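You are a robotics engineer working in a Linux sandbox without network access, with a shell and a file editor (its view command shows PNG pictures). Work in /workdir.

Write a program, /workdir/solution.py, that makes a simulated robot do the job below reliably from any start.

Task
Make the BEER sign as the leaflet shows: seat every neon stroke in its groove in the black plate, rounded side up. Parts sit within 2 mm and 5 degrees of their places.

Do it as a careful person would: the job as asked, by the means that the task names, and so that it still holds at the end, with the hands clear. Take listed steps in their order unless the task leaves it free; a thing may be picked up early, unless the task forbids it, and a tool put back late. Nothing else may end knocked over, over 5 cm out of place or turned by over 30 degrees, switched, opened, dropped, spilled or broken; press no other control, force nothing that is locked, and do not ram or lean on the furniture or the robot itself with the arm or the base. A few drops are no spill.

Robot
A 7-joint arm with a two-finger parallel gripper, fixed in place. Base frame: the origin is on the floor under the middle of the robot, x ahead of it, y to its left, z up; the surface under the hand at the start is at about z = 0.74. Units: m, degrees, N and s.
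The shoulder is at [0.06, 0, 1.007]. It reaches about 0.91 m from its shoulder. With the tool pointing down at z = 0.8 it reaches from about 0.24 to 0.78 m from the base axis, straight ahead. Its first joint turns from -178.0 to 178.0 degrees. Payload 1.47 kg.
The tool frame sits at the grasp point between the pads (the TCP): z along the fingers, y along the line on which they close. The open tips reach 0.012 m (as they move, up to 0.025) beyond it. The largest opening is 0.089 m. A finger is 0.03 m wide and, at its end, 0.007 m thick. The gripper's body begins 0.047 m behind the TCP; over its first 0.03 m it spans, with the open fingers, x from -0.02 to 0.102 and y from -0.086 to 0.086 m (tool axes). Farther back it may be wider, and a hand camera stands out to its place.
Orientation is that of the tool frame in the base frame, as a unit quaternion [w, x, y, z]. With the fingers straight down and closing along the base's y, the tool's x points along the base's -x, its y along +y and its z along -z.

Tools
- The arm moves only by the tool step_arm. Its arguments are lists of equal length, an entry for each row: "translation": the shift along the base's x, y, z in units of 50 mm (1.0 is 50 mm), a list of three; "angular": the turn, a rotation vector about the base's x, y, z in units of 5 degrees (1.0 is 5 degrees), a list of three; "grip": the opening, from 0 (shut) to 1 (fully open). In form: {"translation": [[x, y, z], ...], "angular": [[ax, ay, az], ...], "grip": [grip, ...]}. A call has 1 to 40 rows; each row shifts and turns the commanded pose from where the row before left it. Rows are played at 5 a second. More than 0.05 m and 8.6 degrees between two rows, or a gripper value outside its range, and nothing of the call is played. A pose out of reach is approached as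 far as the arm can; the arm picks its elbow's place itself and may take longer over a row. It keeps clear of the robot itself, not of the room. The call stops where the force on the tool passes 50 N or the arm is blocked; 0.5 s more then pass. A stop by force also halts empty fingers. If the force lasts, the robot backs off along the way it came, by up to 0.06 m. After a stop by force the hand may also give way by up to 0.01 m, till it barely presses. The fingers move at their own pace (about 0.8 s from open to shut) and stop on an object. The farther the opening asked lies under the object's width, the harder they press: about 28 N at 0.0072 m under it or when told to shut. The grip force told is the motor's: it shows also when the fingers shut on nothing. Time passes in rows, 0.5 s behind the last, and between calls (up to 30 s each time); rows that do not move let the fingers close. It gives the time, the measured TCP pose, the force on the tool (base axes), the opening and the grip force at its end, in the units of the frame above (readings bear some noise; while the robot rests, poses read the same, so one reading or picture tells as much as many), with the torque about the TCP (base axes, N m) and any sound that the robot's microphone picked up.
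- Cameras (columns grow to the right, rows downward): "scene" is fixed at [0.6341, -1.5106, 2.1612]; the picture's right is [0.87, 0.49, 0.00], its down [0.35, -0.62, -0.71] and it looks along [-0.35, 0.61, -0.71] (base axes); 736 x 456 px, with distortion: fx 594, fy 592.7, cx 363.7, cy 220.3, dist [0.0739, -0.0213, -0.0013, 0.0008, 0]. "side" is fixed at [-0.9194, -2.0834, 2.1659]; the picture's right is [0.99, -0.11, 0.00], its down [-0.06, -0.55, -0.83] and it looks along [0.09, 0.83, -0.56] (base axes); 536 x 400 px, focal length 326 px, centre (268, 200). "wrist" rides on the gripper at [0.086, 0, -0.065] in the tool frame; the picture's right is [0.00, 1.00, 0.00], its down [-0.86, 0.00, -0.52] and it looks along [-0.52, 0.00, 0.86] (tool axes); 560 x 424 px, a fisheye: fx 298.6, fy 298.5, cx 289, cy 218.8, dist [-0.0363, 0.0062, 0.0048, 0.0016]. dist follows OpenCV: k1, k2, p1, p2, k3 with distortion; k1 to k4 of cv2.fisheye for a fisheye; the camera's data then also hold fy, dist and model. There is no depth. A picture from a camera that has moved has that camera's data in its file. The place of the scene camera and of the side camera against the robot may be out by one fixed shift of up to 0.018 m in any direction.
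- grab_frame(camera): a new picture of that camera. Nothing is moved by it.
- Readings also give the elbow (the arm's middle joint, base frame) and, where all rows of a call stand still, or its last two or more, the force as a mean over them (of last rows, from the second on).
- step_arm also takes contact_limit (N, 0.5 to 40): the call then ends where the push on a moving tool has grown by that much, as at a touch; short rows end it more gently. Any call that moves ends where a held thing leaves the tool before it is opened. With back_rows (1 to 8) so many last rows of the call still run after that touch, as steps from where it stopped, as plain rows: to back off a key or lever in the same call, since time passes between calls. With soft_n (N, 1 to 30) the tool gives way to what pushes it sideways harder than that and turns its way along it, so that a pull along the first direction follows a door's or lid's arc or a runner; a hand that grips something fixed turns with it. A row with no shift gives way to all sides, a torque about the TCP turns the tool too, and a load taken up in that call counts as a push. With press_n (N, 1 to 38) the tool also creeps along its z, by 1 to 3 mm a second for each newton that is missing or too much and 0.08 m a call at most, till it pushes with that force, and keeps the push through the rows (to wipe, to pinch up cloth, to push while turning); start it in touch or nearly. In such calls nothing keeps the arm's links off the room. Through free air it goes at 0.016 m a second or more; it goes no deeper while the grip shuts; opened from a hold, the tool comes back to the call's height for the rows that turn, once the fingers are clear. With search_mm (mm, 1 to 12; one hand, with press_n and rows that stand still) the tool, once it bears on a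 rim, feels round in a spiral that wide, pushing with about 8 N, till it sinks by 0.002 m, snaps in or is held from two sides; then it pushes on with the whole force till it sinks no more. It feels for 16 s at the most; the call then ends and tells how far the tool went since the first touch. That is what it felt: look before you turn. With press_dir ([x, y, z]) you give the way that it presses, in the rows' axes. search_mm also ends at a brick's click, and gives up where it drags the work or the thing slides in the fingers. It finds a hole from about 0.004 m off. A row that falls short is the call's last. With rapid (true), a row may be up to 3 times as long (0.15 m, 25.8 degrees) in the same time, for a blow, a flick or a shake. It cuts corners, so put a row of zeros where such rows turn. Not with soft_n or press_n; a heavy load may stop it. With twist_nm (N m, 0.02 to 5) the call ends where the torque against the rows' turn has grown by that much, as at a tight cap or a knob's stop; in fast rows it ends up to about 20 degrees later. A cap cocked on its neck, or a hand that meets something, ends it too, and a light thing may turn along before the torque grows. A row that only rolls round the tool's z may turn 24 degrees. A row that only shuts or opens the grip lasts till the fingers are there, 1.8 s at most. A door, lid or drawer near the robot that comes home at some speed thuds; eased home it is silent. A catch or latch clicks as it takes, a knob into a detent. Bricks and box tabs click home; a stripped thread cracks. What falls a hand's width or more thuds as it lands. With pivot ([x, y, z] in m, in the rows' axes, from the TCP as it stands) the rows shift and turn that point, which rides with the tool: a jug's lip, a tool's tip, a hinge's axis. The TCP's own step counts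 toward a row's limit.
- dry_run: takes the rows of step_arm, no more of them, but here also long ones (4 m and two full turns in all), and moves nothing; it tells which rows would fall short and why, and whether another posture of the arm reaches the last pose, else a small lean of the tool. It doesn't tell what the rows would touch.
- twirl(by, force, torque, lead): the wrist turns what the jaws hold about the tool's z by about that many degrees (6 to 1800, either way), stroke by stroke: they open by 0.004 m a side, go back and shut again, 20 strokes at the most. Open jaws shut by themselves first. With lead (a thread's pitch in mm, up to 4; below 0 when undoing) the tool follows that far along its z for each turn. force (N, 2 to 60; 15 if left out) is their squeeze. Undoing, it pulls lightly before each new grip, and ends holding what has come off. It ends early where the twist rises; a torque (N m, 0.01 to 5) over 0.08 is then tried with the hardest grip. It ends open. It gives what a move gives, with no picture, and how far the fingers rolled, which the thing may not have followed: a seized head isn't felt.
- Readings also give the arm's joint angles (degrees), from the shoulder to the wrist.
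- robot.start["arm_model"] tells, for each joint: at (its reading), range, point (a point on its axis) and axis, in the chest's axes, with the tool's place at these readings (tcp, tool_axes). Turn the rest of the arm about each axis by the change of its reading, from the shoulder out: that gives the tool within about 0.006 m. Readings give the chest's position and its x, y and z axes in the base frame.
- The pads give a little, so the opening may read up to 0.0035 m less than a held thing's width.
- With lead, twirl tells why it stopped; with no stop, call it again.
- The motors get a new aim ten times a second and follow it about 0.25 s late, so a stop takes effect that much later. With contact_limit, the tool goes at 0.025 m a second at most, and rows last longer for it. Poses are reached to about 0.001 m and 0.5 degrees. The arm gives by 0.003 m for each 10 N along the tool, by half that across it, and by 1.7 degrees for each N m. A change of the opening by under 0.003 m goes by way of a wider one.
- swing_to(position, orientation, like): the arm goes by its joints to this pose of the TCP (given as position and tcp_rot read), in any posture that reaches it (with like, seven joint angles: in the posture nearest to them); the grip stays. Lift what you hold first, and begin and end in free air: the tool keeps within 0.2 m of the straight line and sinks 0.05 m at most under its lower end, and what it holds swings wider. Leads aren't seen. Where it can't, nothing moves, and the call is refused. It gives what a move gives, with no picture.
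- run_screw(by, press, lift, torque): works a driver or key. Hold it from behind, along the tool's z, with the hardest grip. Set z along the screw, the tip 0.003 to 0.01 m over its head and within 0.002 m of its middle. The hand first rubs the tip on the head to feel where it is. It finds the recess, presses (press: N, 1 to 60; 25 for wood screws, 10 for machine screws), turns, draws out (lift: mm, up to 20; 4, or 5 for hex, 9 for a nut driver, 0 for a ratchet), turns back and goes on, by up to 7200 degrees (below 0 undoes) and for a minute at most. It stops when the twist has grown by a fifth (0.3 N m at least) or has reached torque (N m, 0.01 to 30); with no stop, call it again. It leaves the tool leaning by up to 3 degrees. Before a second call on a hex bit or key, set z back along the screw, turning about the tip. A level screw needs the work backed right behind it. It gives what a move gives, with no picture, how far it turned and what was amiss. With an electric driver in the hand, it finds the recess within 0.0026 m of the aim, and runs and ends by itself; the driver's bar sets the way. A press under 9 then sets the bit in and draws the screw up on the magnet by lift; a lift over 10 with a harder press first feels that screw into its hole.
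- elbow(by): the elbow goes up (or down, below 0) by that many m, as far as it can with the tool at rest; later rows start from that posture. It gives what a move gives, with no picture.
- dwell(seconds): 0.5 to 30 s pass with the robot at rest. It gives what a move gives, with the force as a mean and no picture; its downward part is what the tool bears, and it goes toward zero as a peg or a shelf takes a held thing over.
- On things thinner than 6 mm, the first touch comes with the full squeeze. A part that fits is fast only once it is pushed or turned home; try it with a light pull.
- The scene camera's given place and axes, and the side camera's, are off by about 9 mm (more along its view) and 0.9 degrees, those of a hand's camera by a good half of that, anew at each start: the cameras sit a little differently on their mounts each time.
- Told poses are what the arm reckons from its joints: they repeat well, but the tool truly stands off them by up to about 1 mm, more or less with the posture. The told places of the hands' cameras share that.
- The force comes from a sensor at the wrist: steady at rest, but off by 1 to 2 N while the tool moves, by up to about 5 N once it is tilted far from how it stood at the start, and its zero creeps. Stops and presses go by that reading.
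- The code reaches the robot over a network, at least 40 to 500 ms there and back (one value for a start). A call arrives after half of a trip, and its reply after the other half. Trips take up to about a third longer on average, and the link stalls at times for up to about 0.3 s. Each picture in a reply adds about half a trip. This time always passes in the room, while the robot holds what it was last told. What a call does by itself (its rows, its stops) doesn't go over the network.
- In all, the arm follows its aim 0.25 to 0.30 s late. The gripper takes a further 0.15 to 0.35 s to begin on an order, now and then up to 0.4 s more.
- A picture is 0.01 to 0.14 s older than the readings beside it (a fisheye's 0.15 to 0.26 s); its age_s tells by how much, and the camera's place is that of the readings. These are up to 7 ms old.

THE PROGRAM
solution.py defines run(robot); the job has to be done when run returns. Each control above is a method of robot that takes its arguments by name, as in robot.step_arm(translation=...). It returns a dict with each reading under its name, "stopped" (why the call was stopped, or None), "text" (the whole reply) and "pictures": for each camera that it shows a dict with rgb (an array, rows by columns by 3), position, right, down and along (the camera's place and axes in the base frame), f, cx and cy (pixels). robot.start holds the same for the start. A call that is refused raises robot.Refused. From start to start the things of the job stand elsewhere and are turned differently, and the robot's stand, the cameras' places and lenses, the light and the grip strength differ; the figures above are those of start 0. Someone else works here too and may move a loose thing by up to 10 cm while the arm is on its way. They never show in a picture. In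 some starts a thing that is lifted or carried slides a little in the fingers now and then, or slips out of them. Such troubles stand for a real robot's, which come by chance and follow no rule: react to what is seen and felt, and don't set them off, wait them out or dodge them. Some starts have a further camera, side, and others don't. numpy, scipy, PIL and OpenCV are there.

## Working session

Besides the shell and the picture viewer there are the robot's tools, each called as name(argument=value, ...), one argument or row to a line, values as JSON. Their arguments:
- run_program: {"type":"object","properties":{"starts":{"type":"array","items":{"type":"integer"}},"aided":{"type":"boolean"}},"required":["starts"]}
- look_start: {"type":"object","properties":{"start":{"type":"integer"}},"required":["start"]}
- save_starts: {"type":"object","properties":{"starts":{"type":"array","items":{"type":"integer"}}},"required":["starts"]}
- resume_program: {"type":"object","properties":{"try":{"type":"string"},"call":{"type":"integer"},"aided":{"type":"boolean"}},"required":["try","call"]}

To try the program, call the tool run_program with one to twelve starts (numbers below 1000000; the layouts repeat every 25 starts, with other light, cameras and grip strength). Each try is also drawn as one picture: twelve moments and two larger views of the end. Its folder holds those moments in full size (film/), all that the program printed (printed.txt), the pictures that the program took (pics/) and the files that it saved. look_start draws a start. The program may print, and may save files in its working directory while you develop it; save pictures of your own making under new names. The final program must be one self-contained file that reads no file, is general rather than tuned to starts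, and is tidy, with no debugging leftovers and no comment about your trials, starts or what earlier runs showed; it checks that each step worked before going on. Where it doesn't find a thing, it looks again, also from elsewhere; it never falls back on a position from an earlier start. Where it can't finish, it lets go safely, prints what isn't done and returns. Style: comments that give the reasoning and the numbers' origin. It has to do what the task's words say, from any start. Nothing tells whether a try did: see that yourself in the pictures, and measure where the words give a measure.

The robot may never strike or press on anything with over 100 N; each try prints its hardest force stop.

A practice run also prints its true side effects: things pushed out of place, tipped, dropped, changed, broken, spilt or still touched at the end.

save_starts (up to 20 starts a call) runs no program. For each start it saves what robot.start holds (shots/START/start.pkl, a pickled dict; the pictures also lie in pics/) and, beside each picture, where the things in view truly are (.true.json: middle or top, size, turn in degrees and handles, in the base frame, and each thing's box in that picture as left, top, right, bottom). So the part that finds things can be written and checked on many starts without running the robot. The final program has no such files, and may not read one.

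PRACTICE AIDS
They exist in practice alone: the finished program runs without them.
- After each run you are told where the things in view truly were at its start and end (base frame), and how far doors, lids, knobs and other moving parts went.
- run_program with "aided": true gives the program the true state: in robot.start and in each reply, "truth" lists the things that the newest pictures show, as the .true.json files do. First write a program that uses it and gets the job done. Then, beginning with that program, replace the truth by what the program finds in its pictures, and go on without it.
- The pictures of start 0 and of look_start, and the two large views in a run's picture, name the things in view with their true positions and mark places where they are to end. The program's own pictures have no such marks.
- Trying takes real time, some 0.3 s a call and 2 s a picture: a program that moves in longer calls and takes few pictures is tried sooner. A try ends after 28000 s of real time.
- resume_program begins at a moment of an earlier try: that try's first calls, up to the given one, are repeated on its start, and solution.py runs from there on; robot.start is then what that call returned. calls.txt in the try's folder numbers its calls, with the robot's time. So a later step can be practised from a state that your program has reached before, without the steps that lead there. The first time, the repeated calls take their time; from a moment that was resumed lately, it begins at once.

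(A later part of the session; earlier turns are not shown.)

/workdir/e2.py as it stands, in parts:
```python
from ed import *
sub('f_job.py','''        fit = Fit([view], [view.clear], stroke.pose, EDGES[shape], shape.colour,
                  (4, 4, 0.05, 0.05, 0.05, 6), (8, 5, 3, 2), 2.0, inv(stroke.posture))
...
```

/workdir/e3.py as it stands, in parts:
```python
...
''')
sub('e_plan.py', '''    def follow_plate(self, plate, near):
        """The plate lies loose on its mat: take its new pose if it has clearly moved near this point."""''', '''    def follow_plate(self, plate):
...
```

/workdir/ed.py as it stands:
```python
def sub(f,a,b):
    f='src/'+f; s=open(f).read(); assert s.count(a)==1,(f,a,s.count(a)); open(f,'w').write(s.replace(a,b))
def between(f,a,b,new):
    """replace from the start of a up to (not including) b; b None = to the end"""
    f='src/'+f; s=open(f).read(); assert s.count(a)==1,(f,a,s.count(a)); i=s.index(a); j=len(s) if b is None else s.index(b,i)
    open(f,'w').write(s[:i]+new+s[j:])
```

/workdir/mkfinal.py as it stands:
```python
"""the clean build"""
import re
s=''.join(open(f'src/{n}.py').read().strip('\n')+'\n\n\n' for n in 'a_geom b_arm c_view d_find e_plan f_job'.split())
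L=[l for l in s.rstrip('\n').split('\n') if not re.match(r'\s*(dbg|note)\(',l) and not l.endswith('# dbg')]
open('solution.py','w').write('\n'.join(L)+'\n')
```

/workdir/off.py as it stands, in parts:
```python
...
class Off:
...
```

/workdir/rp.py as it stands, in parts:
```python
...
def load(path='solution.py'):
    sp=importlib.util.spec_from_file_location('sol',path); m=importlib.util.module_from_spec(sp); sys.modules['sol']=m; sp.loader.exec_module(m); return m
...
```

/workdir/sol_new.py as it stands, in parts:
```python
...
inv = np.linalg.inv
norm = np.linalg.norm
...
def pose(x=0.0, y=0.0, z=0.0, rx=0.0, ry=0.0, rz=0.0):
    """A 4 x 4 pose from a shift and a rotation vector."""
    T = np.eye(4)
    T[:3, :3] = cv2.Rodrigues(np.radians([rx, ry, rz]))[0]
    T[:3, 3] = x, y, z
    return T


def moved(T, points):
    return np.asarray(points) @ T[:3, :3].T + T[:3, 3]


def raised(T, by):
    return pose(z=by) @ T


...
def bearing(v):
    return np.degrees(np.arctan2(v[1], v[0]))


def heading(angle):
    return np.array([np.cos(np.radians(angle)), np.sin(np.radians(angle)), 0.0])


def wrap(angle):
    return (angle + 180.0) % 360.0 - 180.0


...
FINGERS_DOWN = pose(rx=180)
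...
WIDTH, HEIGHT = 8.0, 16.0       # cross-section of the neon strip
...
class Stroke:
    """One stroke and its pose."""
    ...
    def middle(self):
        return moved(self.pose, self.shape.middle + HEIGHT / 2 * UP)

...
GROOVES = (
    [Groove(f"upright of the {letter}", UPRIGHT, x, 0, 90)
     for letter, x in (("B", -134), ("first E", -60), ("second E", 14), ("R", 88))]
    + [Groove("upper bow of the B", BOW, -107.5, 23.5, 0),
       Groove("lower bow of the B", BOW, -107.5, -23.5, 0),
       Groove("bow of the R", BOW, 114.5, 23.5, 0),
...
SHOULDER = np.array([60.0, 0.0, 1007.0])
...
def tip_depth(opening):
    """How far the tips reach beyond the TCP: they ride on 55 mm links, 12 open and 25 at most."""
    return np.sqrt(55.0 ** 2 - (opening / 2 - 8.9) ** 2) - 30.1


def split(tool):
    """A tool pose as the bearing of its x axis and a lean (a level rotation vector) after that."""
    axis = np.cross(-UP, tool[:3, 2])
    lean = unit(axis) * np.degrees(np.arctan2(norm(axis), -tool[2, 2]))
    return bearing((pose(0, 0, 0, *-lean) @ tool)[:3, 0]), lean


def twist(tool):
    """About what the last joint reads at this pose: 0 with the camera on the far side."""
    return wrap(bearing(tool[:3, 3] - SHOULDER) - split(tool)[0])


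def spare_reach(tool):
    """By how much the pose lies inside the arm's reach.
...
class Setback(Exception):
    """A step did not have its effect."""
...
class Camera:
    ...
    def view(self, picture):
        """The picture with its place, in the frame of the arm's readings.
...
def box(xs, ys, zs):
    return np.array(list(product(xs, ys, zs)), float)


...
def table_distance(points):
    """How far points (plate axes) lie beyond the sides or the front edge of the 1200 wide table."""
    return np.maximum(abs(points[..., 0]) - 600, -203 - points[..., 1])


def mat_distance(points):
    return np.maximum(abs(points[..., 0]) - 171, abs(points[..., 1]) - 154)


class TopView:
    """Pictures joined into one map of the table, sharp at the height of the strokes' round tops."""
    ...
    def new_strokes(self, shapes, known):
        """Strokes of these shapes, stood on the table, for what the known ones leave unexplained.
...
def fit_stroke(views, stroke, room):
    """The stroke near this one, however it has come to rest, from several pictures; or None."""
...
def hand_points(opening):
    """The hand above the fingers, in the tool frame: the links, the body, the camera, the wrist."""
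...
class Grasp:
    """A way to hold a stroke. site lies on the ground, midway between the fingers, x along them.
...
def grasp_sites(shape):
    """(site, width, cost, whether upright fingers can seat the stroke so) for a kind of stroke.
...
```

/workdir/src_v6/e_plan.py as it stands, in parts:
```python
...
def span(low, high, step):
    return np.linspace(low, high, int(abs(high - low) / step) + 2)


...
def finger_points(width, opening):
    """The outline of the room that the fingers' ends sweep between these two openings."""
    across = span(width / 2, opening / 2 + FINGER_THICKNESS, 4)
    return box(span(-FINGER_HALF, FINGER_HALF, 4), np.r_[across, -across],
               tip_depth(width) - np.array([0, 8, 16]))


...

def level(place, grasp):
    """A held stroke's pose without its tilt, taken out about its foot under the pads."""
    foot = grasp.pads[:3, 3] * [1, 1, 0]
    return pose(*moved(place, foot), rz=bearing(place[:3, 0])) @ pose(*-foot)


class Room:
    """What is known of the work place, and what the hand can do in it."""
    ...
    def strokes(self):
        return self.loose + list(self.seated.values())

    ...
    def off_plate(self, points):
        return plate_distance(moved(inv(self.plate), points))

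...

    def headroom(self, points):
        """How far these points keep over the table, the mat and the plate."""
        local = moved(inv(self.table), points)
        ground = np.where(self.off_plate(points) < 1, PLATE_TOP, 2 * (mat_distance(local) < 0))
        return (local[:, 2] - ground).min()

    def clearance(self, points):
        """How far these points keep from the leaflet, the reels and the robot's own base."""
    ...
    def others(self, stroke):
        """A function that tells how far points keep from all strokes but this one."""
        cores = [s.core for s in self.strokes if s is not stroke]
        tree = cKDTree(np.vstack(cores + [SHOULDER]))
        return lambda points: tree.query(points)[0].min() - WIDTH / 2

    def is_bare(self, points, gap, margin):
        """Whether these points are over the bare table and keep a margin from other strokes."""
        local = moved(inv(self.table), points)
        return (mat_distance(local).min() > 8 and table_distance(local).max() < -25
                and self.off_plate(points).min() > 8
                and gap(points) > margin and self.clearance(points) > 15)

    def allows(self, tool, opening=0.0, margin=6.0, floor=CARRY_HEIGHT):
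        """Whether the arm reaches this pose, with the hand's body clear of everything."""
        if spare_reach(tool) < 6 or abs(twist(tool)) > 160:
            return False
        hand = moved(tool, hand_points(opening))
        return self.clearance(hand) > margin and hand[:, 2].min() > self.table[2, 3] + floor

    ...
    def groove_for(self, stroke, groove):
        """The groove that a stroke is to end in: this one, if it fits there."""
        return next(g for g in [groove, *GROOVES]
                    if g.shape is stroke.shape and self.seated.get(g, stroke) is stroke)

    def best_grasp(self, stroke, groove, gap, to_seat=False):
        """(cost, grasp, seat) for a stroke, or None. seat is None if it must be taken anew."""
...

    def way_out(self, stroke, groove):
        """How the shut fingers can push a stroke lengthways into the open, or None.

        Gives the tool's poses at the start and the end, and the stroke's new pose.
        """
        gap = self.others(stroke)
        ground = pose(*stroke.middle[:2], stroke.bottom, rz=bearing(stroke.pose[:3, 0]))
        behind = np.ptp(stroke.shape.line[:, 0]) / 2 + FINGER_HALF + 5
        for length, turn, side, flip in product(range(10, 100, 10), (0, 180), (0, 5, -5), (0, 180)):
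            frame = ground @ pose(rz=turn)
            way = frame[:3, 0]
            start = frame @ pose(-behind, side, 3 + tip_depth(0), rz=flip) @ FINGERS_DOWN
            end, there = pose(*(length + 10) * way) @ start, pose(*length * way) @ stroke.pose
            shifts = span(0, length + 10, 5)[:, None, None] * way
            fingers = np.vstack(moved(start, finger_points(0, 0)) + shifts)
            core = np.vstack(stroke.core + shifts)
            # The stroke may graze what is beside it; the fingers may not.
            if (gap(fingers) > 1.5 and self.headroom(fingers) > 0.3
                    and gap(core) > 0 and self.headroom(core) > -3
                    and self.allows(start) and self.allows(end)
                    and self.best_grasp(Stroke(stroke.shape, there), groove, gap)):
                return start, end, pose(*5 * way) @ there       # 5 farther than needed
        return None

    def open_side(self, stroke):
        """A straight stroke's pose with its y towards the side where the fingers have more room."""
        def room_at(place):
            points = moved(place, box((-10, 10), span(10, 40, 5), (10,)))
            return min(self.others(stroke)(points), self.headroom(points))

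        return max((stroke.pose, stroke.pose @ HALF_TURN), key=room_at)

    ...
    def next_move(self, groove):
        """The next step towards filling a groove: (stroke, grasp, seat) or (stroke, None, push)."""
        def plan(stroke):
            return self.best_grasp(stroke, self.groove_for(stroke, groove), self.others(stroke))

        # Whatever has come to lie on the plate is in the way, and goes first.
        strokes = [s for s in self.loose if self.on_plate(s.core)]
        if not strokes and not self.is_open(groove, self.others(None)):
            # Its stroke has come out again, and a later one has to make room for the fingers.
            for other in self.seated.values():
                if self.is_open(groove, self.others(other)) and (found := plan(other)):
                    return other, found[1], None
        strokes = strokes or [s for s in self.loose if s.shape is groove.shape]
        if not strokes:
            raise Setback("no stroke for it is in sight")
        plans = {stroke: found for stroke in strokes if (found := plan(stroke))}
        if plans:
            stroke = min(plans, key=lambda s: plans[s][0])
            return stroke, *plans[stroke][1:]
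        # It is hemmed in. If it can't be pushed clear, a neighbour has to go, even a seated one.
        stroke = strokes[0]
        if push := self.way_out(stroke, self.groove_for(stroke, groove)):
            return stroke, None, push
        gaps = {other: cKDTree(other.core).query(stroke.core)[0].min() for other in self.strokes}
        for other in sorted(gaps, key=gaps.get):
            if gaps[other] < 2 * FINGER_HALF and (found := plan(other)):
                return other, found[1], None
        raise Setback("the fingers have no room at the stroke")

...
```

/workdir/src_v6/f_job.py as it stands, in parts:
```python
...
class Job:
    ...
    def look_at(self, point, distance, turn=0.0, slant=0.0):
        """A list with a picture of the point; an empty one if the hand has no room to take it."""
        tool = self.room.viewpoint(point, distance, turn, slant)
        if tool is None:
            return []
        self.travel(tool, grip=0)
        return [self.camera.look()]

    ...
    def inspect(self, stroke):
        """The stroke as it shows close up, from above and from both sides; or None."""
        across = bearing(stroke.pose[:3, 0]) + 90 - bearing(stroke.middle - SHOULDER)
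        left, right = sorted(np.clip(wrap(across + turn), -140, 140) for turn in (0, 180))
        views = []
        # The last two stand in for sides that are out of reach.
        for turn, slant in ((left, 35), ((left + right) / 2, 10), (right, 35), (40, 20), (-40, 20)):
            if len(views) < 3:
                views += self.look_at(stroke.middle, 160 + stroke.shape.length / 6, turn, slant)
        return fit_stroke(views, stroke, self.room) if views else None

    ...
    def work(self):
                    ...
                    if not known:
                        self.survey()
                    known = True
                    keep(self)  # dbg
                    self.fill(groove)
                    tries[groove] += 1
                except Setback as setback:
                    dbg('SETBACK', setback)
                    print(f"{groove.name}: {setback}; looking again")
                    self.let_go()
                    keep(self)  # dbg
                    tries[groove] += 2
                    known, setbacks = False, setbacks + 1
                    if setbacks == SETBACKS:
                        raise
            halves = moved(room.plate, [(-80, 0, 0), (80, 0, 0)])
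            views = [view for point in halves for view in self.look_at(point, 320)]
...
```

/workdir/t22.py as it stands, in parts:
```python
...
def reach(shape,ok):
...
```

View /workdir/v/a.png

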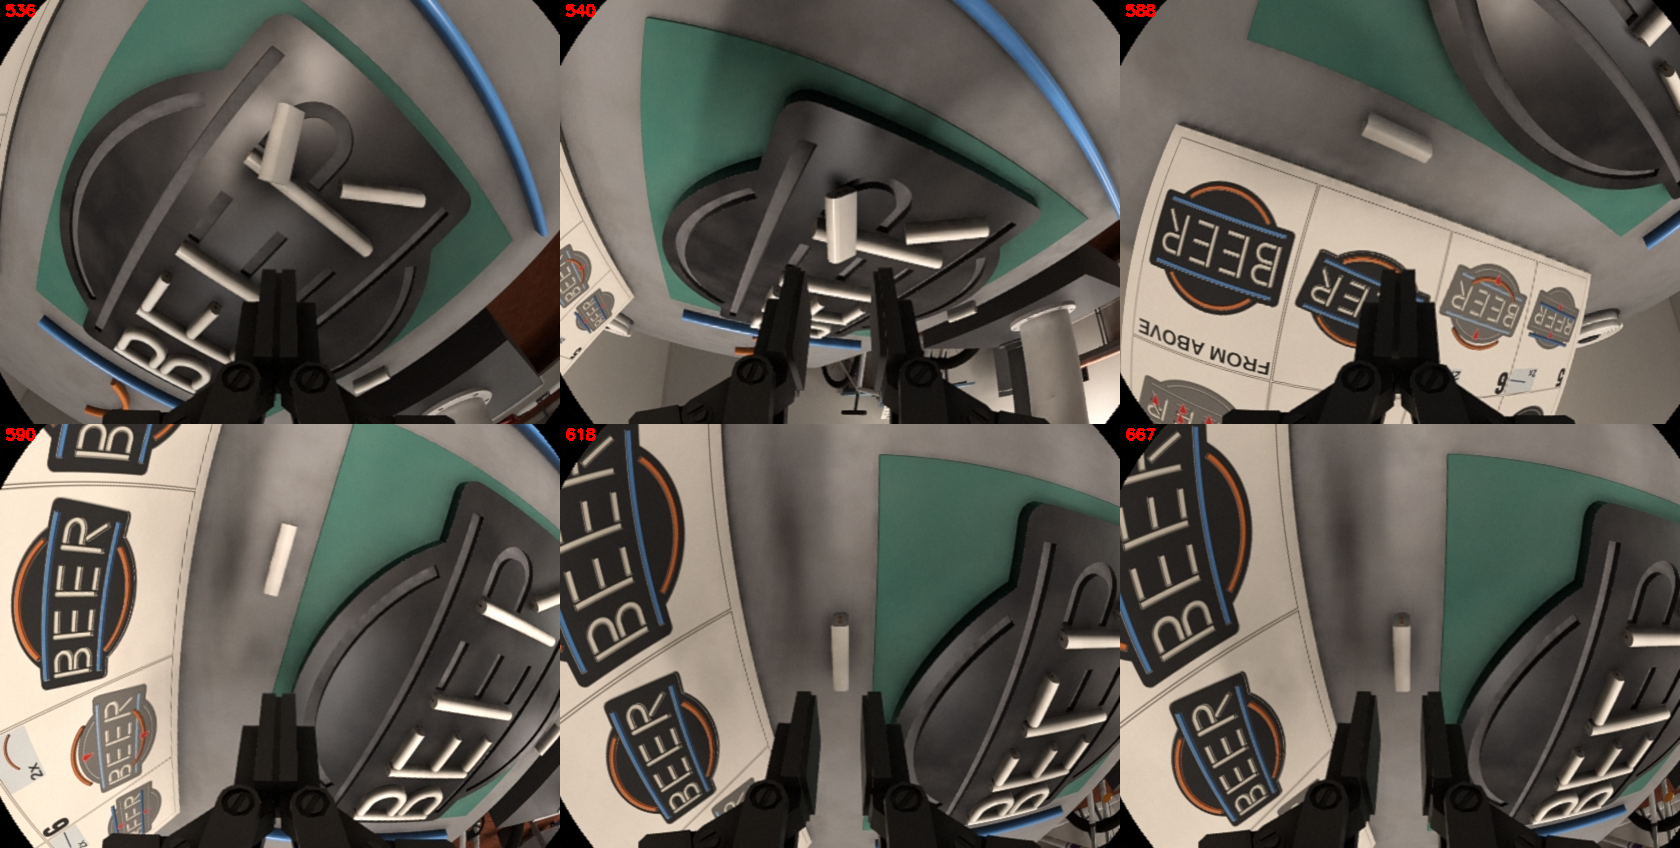

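```bash
cd /workdir && cat > e1.py <<'E'
from ed import *
sub('e_plan.py','''        """Whether these points are over the bare table and keep a margin from other strokes."""
''','''        """Whether these points are over the bare table and keep a margin from other strokes.

        Taller things get four times that, for the hand may have to come from any side.
        """
''')
sub('e_plan.py','self.clearance(points) > 15)','self.clearance(points) > 4 * margin)')
sub('e_plan.py','''def level(place, grasp):''','''def pushes(stroke):
    """Ways to push a stroke: (the way, the tool with its shut tips 3 over the ground behind it).

    Best is lengthways, with upright fingers. Leaning ones reach farther, and can rake it in.
    """
    own, home = bearing(stroke.pose[:3, 0]), bearing(SHOULDER - stroke.middle)
    lengthways = product((0,), (own, own + 180), (0, 5, -5), (0, 180))
    rakes = product((20, 30, 40), home + np.r_[0, 30, -30, 60, -60], (0,), range(0, 360, 30))
    tree, fingers = cKDTree(stroke.core), finger_points(0, 0)
    for lean, turn, side, spin in [*lengthways, *rakes]:
        way = heading(turn)
        tool = (pose(*stroke.middle, rz=turn) @ pose(y=side, ry=lean) @ pose(rz=spin)
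                @ FINGERS_DOWN @ pose(z=-tip_depth(0)))
        tool = raised(tool, stroke.bottom + 3 - moved(tool, fingers)[:, 2].min())
        for back in np.arange(stroke.shape.length / 2 + 30, -30, -2):
            if tree.query(moved(tool, fingers) - back * way)[0].min() < WIDTH / 2 + 5:
                yield way, pose(*-back * way) @ tool
                break


def level(place, grasp):''')
between('e_plan.py','    def way_out(self','    def open_side','''    def way_out(self, stroke, groove):
        """How the shut fingers can push a stroke to where it can be grasped, or None.

        Gives the tool's poses at the start and the end, and the stroke's new pose.
        """
        gap = self.others(stroke)
        for way, start in pushes(stroke):
            for length in range(10, 130, 10):
                end, there = pose(*(length + 10) * way) @ start, pose(*length * way) @ stroke.pose
                shifts = span(0, length + 10, 5)[:, None, None] * way
                fingers = np.vstack(moved(start, finger_points(0, 0)) + shifts)
                core = np.vstack(stroke.core + shifts)
                # The stroke may graze what is beside it; the fingers may not.
                if not (self.allows(start) and self.allows(end) and self.clearance(fingers) > 3
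                        and gap(fingers) > 1.5 and self.headroom(fingers) > 0.3
                        and gap(core) > 0 and self.headroom(core) > -3 and self.clearance(core) > 0
                        and self.on_table(stroke.middle + (length + 10) * way)):
                    break
                if self.best_grasp(Stroke(stroke.shape, there), groove, gap):
                    return start, end, pose(*5 * way) @ there       # 5 farther than needed
        return None

''')
sub('e_plan.py','''    def headroom(self, points):''','''    def on_table(self, points):
        return table_distance(moved(inv(self.table), points)).max() < -25

    def headroom(self, points):''')
sub('e_plan.py','''        local = moved(inv(self.table), points)
        return (mat_distance(local).min() > 8 and table_distance(local).max() < -25
''','''        return (self.on_table(points) and mat_distance(moved(inv(self.table), points)).min() > 8
''')
sub('f_job.py','''        views = []
        # The last two stand in for sides that are out of reach.
        for turn, slant in ((left, 35), ((left + right) / 2, 10), (right, 35), (40, 20), (-40, 20)):
            if len(views) < 3:
                views += self.look_at(stroke.middle, 160 + stroke.shape.length / 6, turn, slant)
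''','''        # The last two sights, and the longer distances, stand in for what is out of reach.
        sights = ((left, 35), ((left + right) / 2, 10), (right, 35), (40, 20), (-40, 20))
        views = []
        for distance, sight in product((160, 210, 260, 310), sights):
            if len(views) < 3:
                views += self.look_at(stroke.middle, distance + stroke.shape.length / 6, *sight)
''')
E
PYTHONPATH=. python3 e1.py && python3 mkfinal.py && cp solution.py sol_new.py && awk 'length>100' solution.py
cat > t2.py <<'E'
# collect the layouts
from off import *
import pickle
S=load('sol_new.py'); out={}
for run in ['034_start%d'%i for i in (200,201,202,203,204,205,206,207,209,212)]+['042_start%d'%i for i in range(315,325)]:
    try:
        O=Off(S,run); room=O.room
        views=[O.view(i) for i in O.ids[7:18]]
        top=S.TopView(views,room)
        missing=[g.shape for g in S.GROOVES]; st=[]
        for m,s in top.new_strokes(missing,[]):
            if s.shape in missing and m>0.45: missing.remove(s.shape); st.append((s.shape.name,s.pose))
        out[run]=(room.plate,room.leaflet,top.reels,st); print(run,len(st),len(top.reels))
    except Exception as e: print(run,'ERR',e)
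pickle.dump(out,open('layouts.pkl','wb'))
E
time python3 t2.py | grep start
```

```text
034_start200 18 2
034_start201 18 2
034_start202 18 2
034_start203 18 2
034_start204 18 2
034_start205 18 2
034_start206 18 2
034_start207 18 2
034_start209 18 2
034_start212 18 2
042_start315 18 2
042_start316 18 2
042_start317 18 2
042_start318 18 2
042_start319 18 2
042_start320 18 2
042_start321 18 2
042_start322 18 2
042_start323 18 2
042_start324 18 2
real	2m54.534s
user	2m55.250s
sys	0m1.535s
```

```bash
cd /workdir && cat > e1.py <<'E'
from ed import *
sub('e_plan.py','''    def on_table(self, points):
        return table_distance(moved(inv(self.table), points)).max() < -25
''','''    def on_table(self, points, margin):
        return table_distance(moved(inv(self.table), points)).max() < -margin
''')
sub('e_plan.py','''        return (self.on_table(points) and mat_distance(moved(inv(self.table), points)).min() > 8
                and self.off_plate(points).min() > 8
''','''        return (self.on_table(points, 25) and self.off_plate(points).min() > 8
                and mat_distance(moved(inv(self.table), points)).min() > 8
''')
sub('e_plan.py','(length + 10) * way)):','(length + 10) * way, 12)):')
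between('e_plan.py','def pushes(stroke)','        way = heading(turn)','''def pushes(stroke, rake):
    """Ways to push a stroke: (the way, the tool with its shut tips 3 over the ground behind it).

    Upright fingers push it lengthways. Leaning ones reach farther, and rake it towards the robot.
    """
    own, home = bearing(stroke.pose[:3, 0]), bearing(SHOULDER - stroke.middle)
    lengthways = product((0,), (own, own + 180), (0, 5, -5), (0, 180))
    raking = product((20, 30, 40), home + np.r_[0, 30, -30, 60, -60], (0,), range(0, 360, 30))
    tree, fingers = cKDTree(stroke.core), finger_points(0, 0)
    for lean, turn, side, spin in raking if rake else lengthways:
''')
between('e_plan.py','    def way_out(self','    def open_side','''    def way_out(self, stroke, groove, rake=False):
        """How the shut fingers can push a stroke to where it can be grasped, or None.

        Gives the tool's poses at the start and the end, and the stroke's new pose.
        """
        gap, groove = self.others(stroke), self.groove_for(stroke, groove)
        starts = [(way, start) for way, start in pushes(stroke, rake) if self.allows(start)]
        for length, (way, start) in product(range(10 + 30 * rake, 130, 10), starts):
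            end, there = pose(*(length + 10) * way) @ start, pose(*length * way) @ stroke.pose
            shifts = span(0, length + 10, 5)[:, None, None] * way
            fingers = np.vstack(moved(start, finger_points(0, 0)) + shifts)
            core = np.vstack(stroke.core + shifts)
            # The stroke may graze what is beside it; the fingers may not.
            if (gap(fingers) > 1.5 and self.headroom(fingers) > 0.3 and self.clearance(fingers) > 3
                    and gap(core) > 0 and self.headroom(core) > -3 and self.clearance(core) > 0
                    and self.on_table(stroke.middle + (length + 5) * way, 12) and self.allows(end)
                    and self.best_grasp(Stroke(stroke.shape, there), groove, gap)):
                return start, end, pose(*5 * way) @ there       # 5 farther than needed
        return None

''')
sub('e_plan.py','self.way_out(stroke, self.groove_for(stroke, groove)):','self.way_out(stroke, groove):')
sub('e_plan.py','''                return other, found[1], None
        raise Setback("the fingers have no room at the stroke")''','''                return other, found[1], None
        if push := self.way_out(stroke, groove, rake=True):     # last, as that may tip it over
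            return stroke, None, push
        raise Setback("the fingers have no room at the stroke")''')
E
PYTHONPATH=. python3 e1.py && python3 mkfinal.py && cp solution.py sol_new.py && awk 'length>100' solution.py
cat > t3.py <<'E'
from rp import *
import pickle,time,sys
S=load('sol_new.py'); L=pickle.load(open('layouts.pkl','rb')); sh={s.name:s for s in S.SHAPES}
rng=np.random.default_rng(int(sys.argv[1])); n=0; res={}
def mk(run):
    plate,leaf,reels,st=L[run]; room=S.Room(plate); room.leaflet,room.reels=leaf,reels
    room.loose=[S.Stroke(sh[n],p) for n,p in st]; return room
room=mk('042_start319'); bow=max([s for s in room.loose if s.shape is S.BOW],key=lambda s:s.middle[0])
bow.pose=S.pose(*(S.moved(room.table,[-255,362,8])-bow.middle))@bow.pose@S.pose(rz=-9)
t=time.time(); w=room.way_out(bow,S.GROOVES[6],True); print('319',time.time()-t, w and (S.moved(S.inv(room.table),w[0][:3,3]),S.split(S.inv(room.table)@w[0]),S.moved(S.inv(room.table),w[1][:3,3])))
for run in L:
    room=mk(run)
    for s in list(room.loose):
        p0=s.pose
        for k in range(6):
            s.pose=S.pose(*rng.uniform(40,100)*S.heading(rng.uniform(0,360)))@p0@S.pose(rz=rng.uniform(-15,15))
            gap=room.others(s)
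            if gap(s.core)<8 or room.clearance(s.core)<10 or room.off_plate(s.core).min()<8 or not room.on_table(s.middle,15): continue
            g=room.groove_for(s,S.GROOVES[0]); n+=1
            if room.best_grasp(s,g,gap): continue
            t=time.time()
            r='push' if room.way_out(s,g) else 'neighbour' if room.best_grasp(s,g,lambda p:50.) else 'rake' if room.way_out(s,g,True) else 'NONE'
            res[r]=res.get(r,0)+1
            print(run,s.shape.name,S.moved(S.inv(room.table),s.middle).round(),round(S.bearing((S.inv(room.table)@s.pose)[:3,0])),'dist',round(S.norm((s.middle-S.SHOULDER)[:2])),'clear',round(room.clearance(s.core)),r,round(time.time()-t,1),flush=True)
        s.pose=p0
print(n,res)
E
time python3 t3.py 0
```

```text
319 0.3119795322418213 None
034_start200 bow [186. 319.   8.] -68 dist 780 clear 22 NONE 0.4
034_start200 arc [542. 100.   8.] -63 dist 828 clear 109 NONE 1.5
034_start200 arc [552.  80.   8.] -37 dist 825 clear 162 NONE 1.5
034_start204 bow [-540.  193.    8.] -33 dist 866 clear 86 NONE 0.3
034_start206 bar [322. 271.   8.] 7 dist 864 clear 54 NONE 0.2
034_start206 bow [379. 268.   8.] 105 dist 887 clear 14 NONE 0.3
034_start207 bow [-272.  315.    8.] 75 dist 884 clear 26 NONE 0.3
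034_start207 bow [-279.  320.    8.] 80 dist 891 clear 32 NONE 0.3
034_start207 bow [-312.  344.    8.] 99 dist 924 clear 41 NONE 0.3
034_start207 bar [358.  81.   8.] 137 dist 689 clear 127 neighbour 0.3
034_start209 bar [242. 370.   8.] 76 dist 730 clear 52 rake 0.2
034_start209 bar [204. 390.   8.] 73 dist 745 clear 11 NONE 0.2
034_start209 bar [246. 393.   8.] 74 dist 753 clear 54 rake 0.2
034_start212 upright [-238.  271.    8.] 31 dist 801 clear 44 rake 0.6
034_start212 bow [-446.  231.    8.] -166 dist 869 clear 19 NONE 0.3
034_start212 bow [-480.  192.    8.] -170 dist 859 clear 59 NONE 0.3
042_start315 arc [-507.  194.    8.] 40 dist 799 clear 34 rake 1.5
042_start317 upright [-516.  159.    8.] 49 dist 818 clear 83 rake 0.7
042_start317 upright [-564.  112.    8.] 67 dist 823 clear 142 rake 0.6
042_start317 upright [-544.  193.    8.] 47 dist 862 clear 62 NONE 0.7
042_start317 upright [-583.  165.    8.] 59 dist 872 clear 107 NONE 0.7
042_start318 bow [-287.  348.    8.] -14 dist 857 clear 42 NONE 0.4
042_start318 bar [219. 312.   8.] 105 dist 783 clear 21 NONE 0.2
042_start318 bar [211. 321.   8.] 94 dist 790 clear 16 NONE 0.2
042_start318 bar [221. 319.   8.] 106 dist 791 clear 23 NONE 0.2
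042_start319 bow [-278.  374.    8.] 3 dist 817 clear 50 NONE 0.4
042_start322 bar [277. 389.   8.] 133 dist 844 clear 65 NONE 0.2
042_start322 bar [287. 387.   8.] 144 dist 846 clear 61 NONE 0.2
042_start323 upright [-344.  278.    8.] 10 dist 801 clear 19 rake 0.5
042_start324 arc [-548.  181.    8.] 173 dist 913 clear 72 NONE 3.2
042_start324 arc [-559.  111.    8.] -180 dist 869 clear 129 NONE 3.6
042_start324 bar [225. 266.   8.] 115 dist 805 clear 10 NONE 0.2
1278 {'NONE': 24, 'neighbour': 1, 'rake': 7}
real	0m33.703s
user	0m33.845s
sys	0m0.032s
```

```bash
cd /workdir && cat > e1.py <<'E'
from ed import *
between('e_plan.py','    raking = product(','def level(place','''    raking = product((20, 30, 40, 50), home + np.array(sorted(range(-75, 76, 15), key=abs)),
                     (0,), range(0, 360, 15))
    for lean, turn, side, spin in raking if rake else lengthways:
        frame = pose(*stroke.middle[:2], stroke.bottom, rz=turn)
        tool = pose(y=side, ry=lean) @ pose(rz=spin) @ FINGERS_DOWN
        tool = raised(tool, 3 - moved(tool, finger_points(0, 0))[:, 2].min())
        # Draw back until the fingers are 5 behind all of the stroke that is in their track.
        ahead = moved(tool, finger_points(0, 0))[:, None] - moved(inv(frame), stroke.core)
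        back = ahead[norm(ahead[..., 1:], axis=2) < WIDTH / 2 + 2, 0].max() + WIDTH / 2 + 5
        yield heading(turn), frame @ pose(x=-back) @ tool


''')
E
PYTHONPATH=. python3 e1.py && python3 mkfinal.py && cp solution.py sol_new.py && awk 'length>100' solution.py; time python3 t3.py 0
```

```text
319 2.1499745845794678 None
034_start200 bow [186. 319.   8.] -68 dist 780 clear 22 NONE 2.2
034_start200 arc [542. 100.   8.] -63 dist 828 clear 109 NONE 5.1
034_start200 arc [552.  80.   8.] -37 dist 825 clear 162 NONE 5.9
034_start204 bow [-540.  193.    8.] -33 dist 866 clear 86 NONE 2.2
034_start206 bar [322. 271.   8.] 7 dist 864 clear 54 NONE 1.1
034_start206 bow [379. 268.   8.] 105 dist 887 clear 14 NONE 2.5
034_start207 bow [-272.  315.    8.] 75 dist 884 clear 26 NONE 2.5
034_start207 bow [-279.  320.    8.] 80 dist 891 clear 32 NONE 2.2
034_start207 bow [-312.  344.    8.] 99 dist 924 clear 41 NONE 2.3
034_start207 bar [358.  81.   8.] 137 dist 689 clear 127 neighbour 0.5
034_start209 bar [242. 370.   8.] 76 dist 730 clear 52 rake 1.3
034_start209 bar [204. 390.   8.] 73 dist 745 clear 11 NONE 1.5
034_start209 bar [246. 393.   8.] 74 dist 753 clear 54 rake 1.5
034_start212 upright [-238.  271.    8.] 31 dist 801 clear 44 rake 2.9
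034_start212 bow [-446.  231.    8.] -166 dist 869 clear 19 NONE 2.7
034_start212 bow [-480.  192.    8.] -170 dist 859 clear 59 NONE 2.5
042_start315 arc [-507.  194.    8.] 40 dist 799 clear 34 rake 4.8
042_start317 upright [-516.  159.    8.] 49 dist 818 clear 83 rake 2.1
042_start317 upright [-564.  112.    8.] 67 dist 823 clear 142 rake 2.1
042_start317 upright [-544.  193.    8.] 47 dist 862 clear 62 NONE 2.3
042_start317 upright [-583.  165.    8.] 59 dist 872 clear 107 NONE 2.6
042_start318 bow [-287.  348.    8.] -14 dist 857 clear 42 NONE 2.2
042_start318 bar [219. 312.   8.] 105 dist 783 clear 21 NONE 1.2
042_start318 bar [211. 321.   8.] 94 dist 790 clear 16 NONE 1.1
042_start318 bar [221. 319.   8.] 106 dist 791 clear 23 NONE 1.1
042_start319 bow [-278.  374.    8.] 3 dist 817 clear 50 NONE 2.1
042_start322 bar [277. 389.   8.] 133 dist 844 clear 65 NONE 1.0
042_start322 bar [287. 387.   8.] 144 dist 846 clear 61 NONE 1.0
042_start323 upright [-344.  278.    8.] 10 dist 801 clear 19 rake 2.1
042_start324 arc [-548.  181.    8.] 173 dist 913 clear 72 NONE 4.6
042_start324 arc [-559.  111.    8.] -180 dist 869 clear 129 NONE 4.6
042_start324 bar [225. 266.   8.] 115 dist 805 clear 10 NONE 1.0
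1278 {'NONE': 24, 'neighbour': 1, 'rake': 7}
real	1m30.598s
user	1m30.639s
sys	0m0.104s
```

```bash
cd /workdir && cat > t4.py <<'E'
from rp import *
import pickle,time,sys,collections
S=load('sol_new.py'); L=pickle.load(open('layouts.pkl','rb')); sh={s.name:s for s in S.SHAPES}
def mk(run):
    plate,leaf,reels,st=L[run]; room=S.Room(plate); room.leaflet,room.reels=leaf,reels
    room.loose=[]; return room
for run,shape,x,y,a in (('042_start319',S.BOW,-255,362,-11),('034_start200',S.ARC,542,100,-63),('034_start204',S.BOW,-540,193,-33),('042_start322',S.BAR,277,389,133)):
    room=mk(run); s=S.Stroke(shape,room.table@S.pose(x,y,0,rz=a)@S.pose(*-shape.middle)); rows=[]
    for way,t in S.pushes(s,True):
        hand=S.moved(t,S.hand_points(0)); 
        rows.append((S.spare_reach(t),room.clearance(hand),hand[:,2].min()-room.table[2,3],room.clearance(S.moved(t,S.finger_points(0,0))),S.twist(t),S.norm(S.split(t)[1]),S.wrap(S.bearing(way)-S.bearing(S.SHOULDER-s.middle))))
    R=np.array(rows); sc=np.minimum(np.minimum(R[:,0]-6,R[:,1]-6),np.minimum(R[:,2]-29,160-abs(R[:,4])))
    print(run,(sc>0).sum()); print(R[np.argsort(-sc)[:5]].round())
E
python3 t4.py
```

```text
042_start319 0
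[[  3.   1.  24.   5. -46.  40. -45.]
 [  2.   3.  20.   5. -61.  40. -45.]
 [ 18.  -1.  20.  15. -76.  40. -30.]
 [ -5.  -7.  32.  16. -76.  30. -30.]
 [  3.  -8.  25.   5. -31.  40. -45.]]
034_start200 0
[[ 14. 134.  28. 180.   0.  50.   0.]
 [ 13. 131.  28. 190.  15.  50. -15.]
 [  8. 129.  28. 164. -14.  50.  15.]
 [ 14. 118.  25. 176. -15.  50.   0.]
 [ 13. 129.  25. 187.  30.  50. -15.]]
034_start204 0
[[ -0.  46.  28.  94. -15.  50.  15.]
 [ -1.  48.  25.  90.   0.  50.  15.]
 [-11.  39.  19.  76.  45.  50.   0.]
 [-11.  46.  23.  77.  30.  50.   0.]
 [-12.  25.  12.  85.  45.  50.  15.]]
042_start322 0
[[  3.   3.  28.  71. -15.  50.  15.]
 [  4.   2.  25.  68.   0.  50.  15.]
 [  5.   2.  25.  69. -30.  50.  15.]
 [  5.   5.  23.  65.  15.  50.  15.]
 [ -3.  -4.  24.  68.  90.  40.   0.]]
```

```bash
cd /workdir && for r in runs/03[45]_* ; do echo "$r: $(grep -v '^$' $r/printed.txt | sed 's/; looking again//' | uniq | head -5 | tr '\n' '|' | cut -c1-260)"; done; cat src/c_view.py | sed -n 1,110p
```

```text
runs/034_start200: All 18 strokes are seated.|
runs/034_start201: All 18 strokes are seated.|
runs/034_start202: All 18 strokes are seated.|
runs/034_start203: All 18 strokes are seated.|
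runs/034_start204: lower bow of the B: the stroke is not where it was|leg of the R: the stroke is not where it was|All 18 strokes are seated.|
runs/034_start205: bottom bar of the first E: the stroke slipped out of the fingers|bottom bar of the second E: the stroke slipped out of the fingers|All 18 strokes are seated.|
runs/034_start206: upright of the first E: the fingers did not shut on the stroke|bottom bar of the first E: the stroke slipped out of the fingers|bottom bar of the second E: the stroke is not where it was|lower orange arc: the stroke slipped out of the fingers|All 18 strokes ar
runs/034_start207: upright of the R: the stroke slipped out of the fingers|upper bow of the B: the stroke slipped out of the fingers|All 18 strokes are seated.|
runs/034_start209: bottom bar of the second E: the stroke is not where it was|All 18 strokes are seated.|
runs/034_start212: upright of the R: the stroke is not where it was|upper orange arc: the stroke did not go in|All 18 strokes are seated.|
runs/035_start15: All 18 strokes are seated.|
runs/035_start16: All 18 strokes are seated.|
runs/035_start17: upright of the R: the stroke is not where it was|All 18 strokes are seated.|
runs/035_start18: All 18 strokes are seated.|
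runs/035_start19: lower bow of the B: the stroke slipped out of the fingers|lower bow of the B: the stroke is not where it was|lower bow of the B: no stroke for it is in sight|Not done: lower bow of the B|
runs/035_start20: All 18 strokes are seated.|
runs/035_start21: All 18 strokes are seated.|
runs/035_start22: upper orange arc: the stroke slipped out of the fingers|upright of the second E: the stroke is not where it was|upper orange arc: the stroke slipped out of the fingers|upper orange arc: the stroke did not go in|Not done: upright of the second E|
runs/035_start23: upright of the B: the stroke slipped out of the fingers|upright of the first E: the stroke slipped out of the fingers|All 18 strokes are seated.|
runs/035_start24: top bar of the first E: the stroke is not where it was|All 18 strokes are seated.|
# ---------------------------------------------------------------------------
# Seeing: the wrist camera, and fitting known outlines to its pictures
# ---------------------------------------------------------------------------

class Camera:
    """The wrist camera, with the corrections to its told place and lens."""

    def __init__(self, arm):
        self.arm = arm
        self.mount = np.eye(4)      # the true camera in the frame of the told one
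        self.lens = np.zeros(4)     # added to f, cx, cy and 100 k1
        self.turns, self.shifts = [], []

    def look(self):
        return self.view(self.arm.robot.grab_frame(camera="wrist")["pictures"]["wrist"])

    def view(self, picture):
        """The picture with its place, in the frame of the arm's readings.

        The told camera has a digit more than the tool's reading, so both poses are taken from it,
        less the steady turn and shift (1 to 2 in the base frame) that lie between the two.
        """
        told = pose(*1000 * np.array(picture["position"]))
        axes = np.c_[picture["right"], picture["down"], picture["along"]]
        told[:3, :3] = Rotation.from_matrix(axes).as_matrix()
        self.turns.append(told[:3, :3].T @ self.arm.tool[:3, :3])
        turn = Rotation.from_matrix(np.array(self.turns)).mean().as_rotvec(degrees=True)
        tool = told @ pose(0, 0, 0, *turn) @ pose(*-NOMINAL_CAMERA)
        self.shifts.append(self.arm.tool[:3, 3] - tool[:3, 3])
        shift = pose(*np.median(self.shifts, axis=0))
        return View(self, picture, shift @ told, shift @ tool)


def box(xs, ys, zs):
    return np.array(list(product(xs, ys, zs)), float)


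class View:
    """One picture of the wrist camera."""

    def __init__(self, camera, picture, told, tool):
        self.camera, self.picture = camera, picture
        self.told, self.tool, self.opening = told, tool, camera.arm.opening
        self.rgb = cv2.GaussianBlur(np.asarray(picture["rgb"], np.float32), (0, 0), 0.6)
        self.clear = self.unobstructed()

    @property
    def eye(self):
        return self.told @ self.camera.mount

    def pixels(self, local, lens=None):
        """Points in the camera's frame as pixels, by OpenCV's fisheye model."""
        p = self.picture
        df, dx, dy, dk = self.camera.lens if lens is None else lens
        radius = np.hypot(local[..., 0], local[..., 1]) + 1e-9
        angle = np.arctan2(radius, local[..., 2])
        k, a2 = p["dist"], angle ** 2
        stretch = 1 + a2 * (k[0] + dk / 100 + a2 * (k[1] + a2 * (k[2] + a2 * k[3])))
        scale = angle * stretch / radius
        return np.stack([p["cx"] + dx + (p["f"] + df) * scale * local[..., 0],
                         p["cy"] + dy + (p["fy"] + df) * scale * local[..., 1]], -1)

    def project(self, points):
        return self.pixels(moved(inv(self.eye), points))

    def paint(self, mask, solids, value):
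        """Fill the outline of each convex set of points."""
        for corners in np.rint(self.project(solids).clip(-3000, 3000)).astype(np.int32):
            cv2.fillConvexPoly(mask, cv2.convexHull(corners), value)

    def unobstructed(self):
        """The pixels inside the lens's circle that the hand does not cover."""
        rows, columns = self.rgb.shape[:2]
        mask = np.zeros((rows, columns), np.uint8)
        cv2.circle(mask, (int(self.picture["cx"]), int(self.picture["cy"])), 298, 1, -1)
        cv2.rectangle(mask, (0, 0), (columns - 1, rows - 1), 0, 2)
        half, tip = self.opening / 2, tip_depth(self.opening)
        solids = [box((-38, 40), (-60, 60), (-62, -58))]
        for s in (-1, 1):
            # A finger: its tip, the thicker part from 19 above that, and the links.
            solids += [box((-16, 16), (s * (half - 0.5), s * (half + 9)), (tip, tip - 45)),
                       box((-16, 16), (s * half, s * (half + 14)), (tip - 18, tip - 45)),
                       np.r_[box((-18, 18), (s * half, s * (half + 22)), (tip - 39,)),
                             box((-18, 18), (s * 3, s * (half + 45)), (-60,))],
                       box((-12, 12), (s * 20, s * (half / 2 + 68)), (-32, -62))]
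        self.paint(mask, moved(self.tool, np.array(solids)), 0)
        return mask

    def without(self, strokes):
        """The clear pixels, less those that these strokes cover."""
        mask = self.clear.copy()
        for stroke in strokes:
            self.paint(mask, stroke.pieces(), 0)
        return cv2.erode(mask, np.ones((5, 5), np.uint8))


def sample(image, pixels, how=cv2.INTER_LINEAR):
    pixels = pixels.astype(np.float32)
    return cv2.remap(image, pixels[..., 0], pixels[..., 1], how)


def grid(frame, half_x, half_y, cell):
    """Points that cover a rectangle in the frame's x-y plane, rows along y."""
    x, y = np.meshgrid(*(np.arange(-half, half + 1e-6, cell) for half in (half_x, half_y)))
    return moved(frame, np.stack([x, y, 0 * x], -1))


def outline_edges(eye):
    """The plate's outline where no side wall shows: there the mat begins right behind it.
```

```bash
cd /workdir && cat > e1.py <<'E'
from ed import *
sub('e_plan.py','''                     (0,), range(0, 360, 15))''','''                     (0, 9, -9), range(0, 360, 15))''')
sub('e_plan.py','''        gap, groove = self.others(stroke), self.groove_for(stroke, groove)
        starts = [(way, start) for way, start in pushes(stroke, rake) if self.allows(start)]
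''','''        def allows(tool):
            # Raking is slow and far from the plate: the hand need only clear the loose strokes.
            return self.allows(tool, 0.0, 2.0, HEIGHT + 2) if rake else self.allows(tool)

        gap, groove = self.others(stroke), self.groove_for(stroke, groove)
        starts = [(way, start) for way, start in pushes(stroke, rake) if allows(start)]
''')
sub('e_plan.py','12) and self.allows(end)','12) and allows(end)')
E
PYTHONPATH=. python3 e1.py && python3 mkfinal.py && cp solution.py sol_new.py && awk 'length>100' solution.py; time python3 t3.py 0
```

```text
319 6.613942861557007 None
034_start200 bow [186. 319.   8.] -68 dist 780 clear 22 rake 6.7
034_start200 arc [542. 100.   8.] -63 dist 828 clear 109 rake 15.1
034_start200 arc [552.  80.   8.] -37 dist 825 clear 162 rake 14.6
034_start204 bow [-540.  193.    8.] -33 dist 866 clear 86 NONE 7.2
034_start206 bar [322. 271.   8.] 7 dist 864 clear 54 NONE 3.0
034_start206 bow [379. 268.   8.] 105 dist 887 clear 14 NONE 6.2
034_start207 bow [-272.  315.    8.] 75 dist 884 clear 26 NONE 6.7
034_start207 bow [-279.  320.    8.] 80 dist 891 clear 32 NONE 7.7
034_start207 bow [-312.  344.    8.] 99 dist 924 clear 41 NONE 8.9
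034_start207 bar [358.  81.   8.] 137 dist 689 clear 127 neighbour 0.5
034_start209 bar [242. 370.   8.] 76 dist 730 clear 52 rake 3.7
034_start209 bar [204. 390.   8.] 73 dist 745 clear 11 NONE 3.6
034_start209 bar [246. 393.   8.] 74 dist 753 clear 54 rake 4.0
034_start212 upright [-238.  271.    8.] 31 dist 801 clear 44 rake 7.0
034_start212 bow [-446.  231.    8.] -166 dist 869 clear 19 NONE 6.6
034_start212 bow [-480.  192.    8.] -170 dist 859 clear 59 NONE 6.4
042_start315 arc [-507.  194.    8.] 40 dist 799 clear 34 rake 14.7
042_start317 upright [-516.  159.    8.] 49 dist 818 clear 83 rake 6.5
042_start317 upright [-564.  112.    8.] 67 dist 823 clear 142 rake 6.3
042_start317 upright [-544.  193.    8.] 47 dist 862 clear 62 NONE 6.3
042_start317 upright [-583.  165.    8.] 59 dist 872 clear 107 NONE 6.5
042_start318 bow [-287.  348.    8.] -14 dist 857 clear 42 NONE 6.4
042_start318 bar [219. 312.   8.] 105 dist 783 clear 21 rake 3.3
042_start318 bar [211. 321.   8.] 94 dist 790 clear 16 NONE 3.2
042_start318 bar [221. 319.   8.] 106 dist 791 clear 23 rake 3.4
042_start319 bow [-278.  374.    8.] 3 dist 817 clear 50 rake 6.3
042_start322 bar [277. 389.   8.] 133 dist 844 clear 65 rake 3.0
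042_start322 bar [287. 387.   8.] 144 dist 846 clear 61 rake 3.1
042_start323 upright [-344.  278.    8.] 10 dist 801 clear 19 rake 6.4
042_start324 arc [-548.  181.    8.] 173 dist 913 clear 72 NONE 13.8
042_start324 arc [-559.  111.    8.] -180 dist 869 clear 129 rake 13.7
042_start324 bar [225. 266.   8.] 115 dist 805 clear 10 rake 3.2
1278 {'rake': 17, 'NONE': 14, 'neighbour': 1}
real	3m53.920s
user	3m53.975s
sys	0m0.068s
```

```bash
cd /workdir && cat > t4.py <<'E'
from off import *
import pickle
S=load('sol_new.py'); O=Off(S,'042_start319'); room=O.room
views=[O.view(i) for i in O.ids if 240<=i<=260]
top=S.TopView(views,room); room.reels=top.reels
s=[s for m,s in top.new_strokes([S.BOW],[]) if S.moved(S.inv(room.table),s.middle)[1]>300][0]
f=S.fit_stroke([O.view(i) for i in (216,246,270)],s,room); print(S.moved(S.inv(room.table),s.middle),S.moved(S.inv(room.table),f.middle),f.support, S.bearing((S.inv(room.table)@f.pose)[:3,0]),S.bearing((S.inv(room.table)@room.leaflet)[:3,0]), 'leafx',S.moved(S.inv(room.leaflet),f.middle))
s=f; pickle.dump((room.plate,room.leaflet,room.reels,s.pose),open('c319.pkl','wb'))
rows=[]
for way,t in S.pushes(s,True):
    hand=S.moved(t,S.hand_points(0)); c=[room.clearance(h[None]) for h in hand] if S.spare_reach(t)>0 and hand[:,2].min()-room.table[2,3]>12 and room.clearance(hand)>-10 else None
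    rows.append((S.spare_reach(t),room.clearance(hand),hand[:,2].min()-room.table[2,3],room.clearance(S.moved(t,S.finger_points(0,0))),S.twist(t),S.norm(S.split(t)[1]),S.wrap(S.bearing(way)-S.bearing(S.SHOULDER-s.middle)),*(S.hand_points(0)[np.argmin(c)] if c else (0,0,0))))
R=np.array(rows); sc=np.minimum(np.minimum(R[:,0]-6,R[:,1]-2),np.minimum(R[:,2]-18,160-abs(R[:,4])))
print((sc>0).sum()); print(R[np.argsort(-sc)[:12]].round()); print(room.clearance(s.core))
E
python3 t4.py
```

```text
340 340
cal 0.9209120521172638 [461.36 -21.42 751.14]
leaflet 38.57257 [  0.87 220.01   0.  ]
[-255.  362.    8.] [-252.26  363.56    8.  ] 0.447887323943662 -20.848130904323213 1.0000000000000013 leafx [-250.59  147.94    8.  ]
0
[[   2.   -2.   24.    2.  -46.   40.  -45.  -55.   55. -130.]
 [   7.   -3.   20.   -6.  -62.   40.  -45.  -40.   42.  -77.]
 [   1.    3.   20.    2.  -61.   40.  -45.  114.  -42.  -77.]
 [  15.   -4.   20.   12.  -76.   40.  -30.  -55.  -33. -130.]
 [  11.   -4.   20.   21.  -76.   40.  -30.  114.  -25.  -47.]
 [  12.   -5.   24.   20.  -60.   40.  -30.  114.  -42.  -47.]
 [  26.   -5.   12.   19.  -31.   50.  -30.  -18.   66.  -52.]
 [   6.   -6.   12.    9.  -16.   50.  -45.  -18.   66.  -52.]
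 [  27.   -7.    8.   20.  -45.   50.  -30.    0.    0.    0.]
 [   7.    4.    8.    9.  -31.   50.  -45.    0.    0.    0.]
 [  14.   -3.    8.    2.  -31.   50.  -45.    0.    0.    0.]
 [  34.   -6.    8.   11.  -46.   50.  -30.    0.    0.    0.]]
23.488782797888604
```

```bash
cd /workdir && cat > t5.py <<'E'
from rp import *
import pickle,time,sys,collections
from itertools import product
S=load('sol_new.py'); L=pickle.load(open('layouts.pkl','rb')); sh={s.name:s for s in S.SHAPES}
pose=S.pose
def mk(run):
    plate,leaf,reels,st=L[run]; room=S.Room(plate); room.leaflet,room.reels=leaf,reels
    room.loose=[]; return room
cases='''042_start319 bow -253 363 -15
034_start204 bow -540 193 -33
034_start206 bar 322 271 7
034_start206 bow 379 268 105
034_start207 bow -272 315 75
034_start207 bow -312 344 99
034_start209 bar 204 390 73
034_start212 bow -446 231 -166
034_start212 bow -480 192 -170
042_start317 upright -544 193 47
042_start317 upright -583 165 59
042_start318 bow -287 348 -14
042_start318 bar 211 321 94
042_start324 arc -548 181 173
034_start200 bow 186 319 -68
034_start200 arc 542 100 -63
034_start209 bar 242 370 76
034_start212 upright -238 271 31
042_start318 bar 219 312 105
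042_start322 bar 277 389 133
042_start324 bar 225 266 115'''
for l in cases.split('\n'):
    run,n,x,y,a=l.split(); shape=sh[n]
    room=mk(run); s=S.Stroke(shape,room.table@S.pose(float(x),float(y),0,rz=float(a))@S.pose(*-shape.middle))
    ok=[]
    for site,width,cost,seats in S.grasp_sites(shape):
        if width<10:
            for pitch,roll in product(range(-56,57,4),range(-35,36,7)):
                g=S.Grasp(site,width,0,False,pitch,roll); t=s.pose@g.tool
                if room.allows(t,g.opening,3,18): ok.append((abs(roll),abs(pitch)))
    home=S.bearing(S.SHOULDER-s.middle); pins=[]
    top=S.moved(s.pose,shape.line[12:-12]+16*S.UP); p=top[np.argmin(S.norm(top-S.SHOULDER,axis=1))]
    for lean,turn,spin in product((10,20,30,40,50,60),range(-75,76,15),range(0,360,15)):
        t=pose(*p,rz=home+turn)@pose(ry=lean)@pose(rz=spin)@S.FINGERS_DOWN
        c=S.moved(t,S.box((-15,15),(-7.5,7.5),(S.tip_depth(0),))); low=c[c[:,2]<c[:,2].min()+0.1].mean(0)
        t=pose(*(p-low))@t
        if room.allows(t,0,3,18): pins.append((spin%90>0,lean,abs(turn),spin))
    print(l,'| grasp',sorted(ok)[:1],len(ok),'| pin',sorted(pins)[:1],len(pins),flush=True)
E
python3 t5.py
```

```text
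042_start319 bow -253 363 -15 | grasp [(21, 0)] 8 | pin [(False, 30, 45, 270)] 24
034_start204 bow -540 193 -33 | grasp [(0, 56)] 12 | pin [(False, 40, 0, 90)] 141
034_start206 bar 322 271 7 | grasp [(35, 16)] 19 | pin [(False, 40, 0, 90)] 81
034_start206 bow 379 268 105 | grasp [(21, 40)] 14 | pin [(False, 40, 0, 90)] 69
034_start207 bow -272 315 75 | grasp [] 0 | pin [(False, 50, 30, 270)] 1
034_start207 bow -312 344 99 | grasp [] 0 | pin [] 0
034_start209 bar 204 390 73 | grasp [] 0 | pin [(False, 50, 45, 90)] 10
034_start212 bow -446 231 -166 | grasp [(28, 20)] 20 | pin [(False, 40, 0, 90)] 147
034_start212 bow -480 192 -170 | grasp [(21, 28)] 41 | pin [(False, 40, 0, 90)] 184
042_start317 upright -544 193 47 | grasp [] 0 | pin [(False, 40, 0, 90)] 73
042_start317 upright -583 165 59 | grasp [] 0 | pin [(False, 50, 0, 90)] 65
042_start318 bow -287 348 -14 | grasp [(35, 12)] 5 | pin [(False, 40, 15, 270)] 27
042_start318 bar 211 321 94 | grasp [(35, 32)] 3 | pin [(False, 50, 30, 90)] 35
042_start324 arc -548 181 173 | grasp [] 0 | pin [(False, 50, 0, 90)] 65
034_start200 bow 186 319 -68 | grasp [(0, 44)] 16 | pin [(False, 20, 30, 90)] 165
034_start200 arc 542 100 -63 | grasp [(28, 8)] 87 | pin [(False, 20, 0, 90)] 432
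034_start209 bar 242 370 76 | grasp [(21, 4)] 80 | pin [(False, 20, 45, 90)] 150
034_start212 upright -238 271 31 | grasp [(21, 0)] 266 | pin [(False, 20, 0, 90)] 366
042_start318 bar 219 312 105 | grasp [(0, 56)] 35 | pin [(False, 30, 0, 90)] 106
042_start322 bar 277 389 133 | grasp [] 0 | pin [(False, 40, 0, 90)] 46
042_start324 bar 225 266 115 | grasp [(0, 44)] 88 | pin [(False, 20, 0, 90)] 205
```

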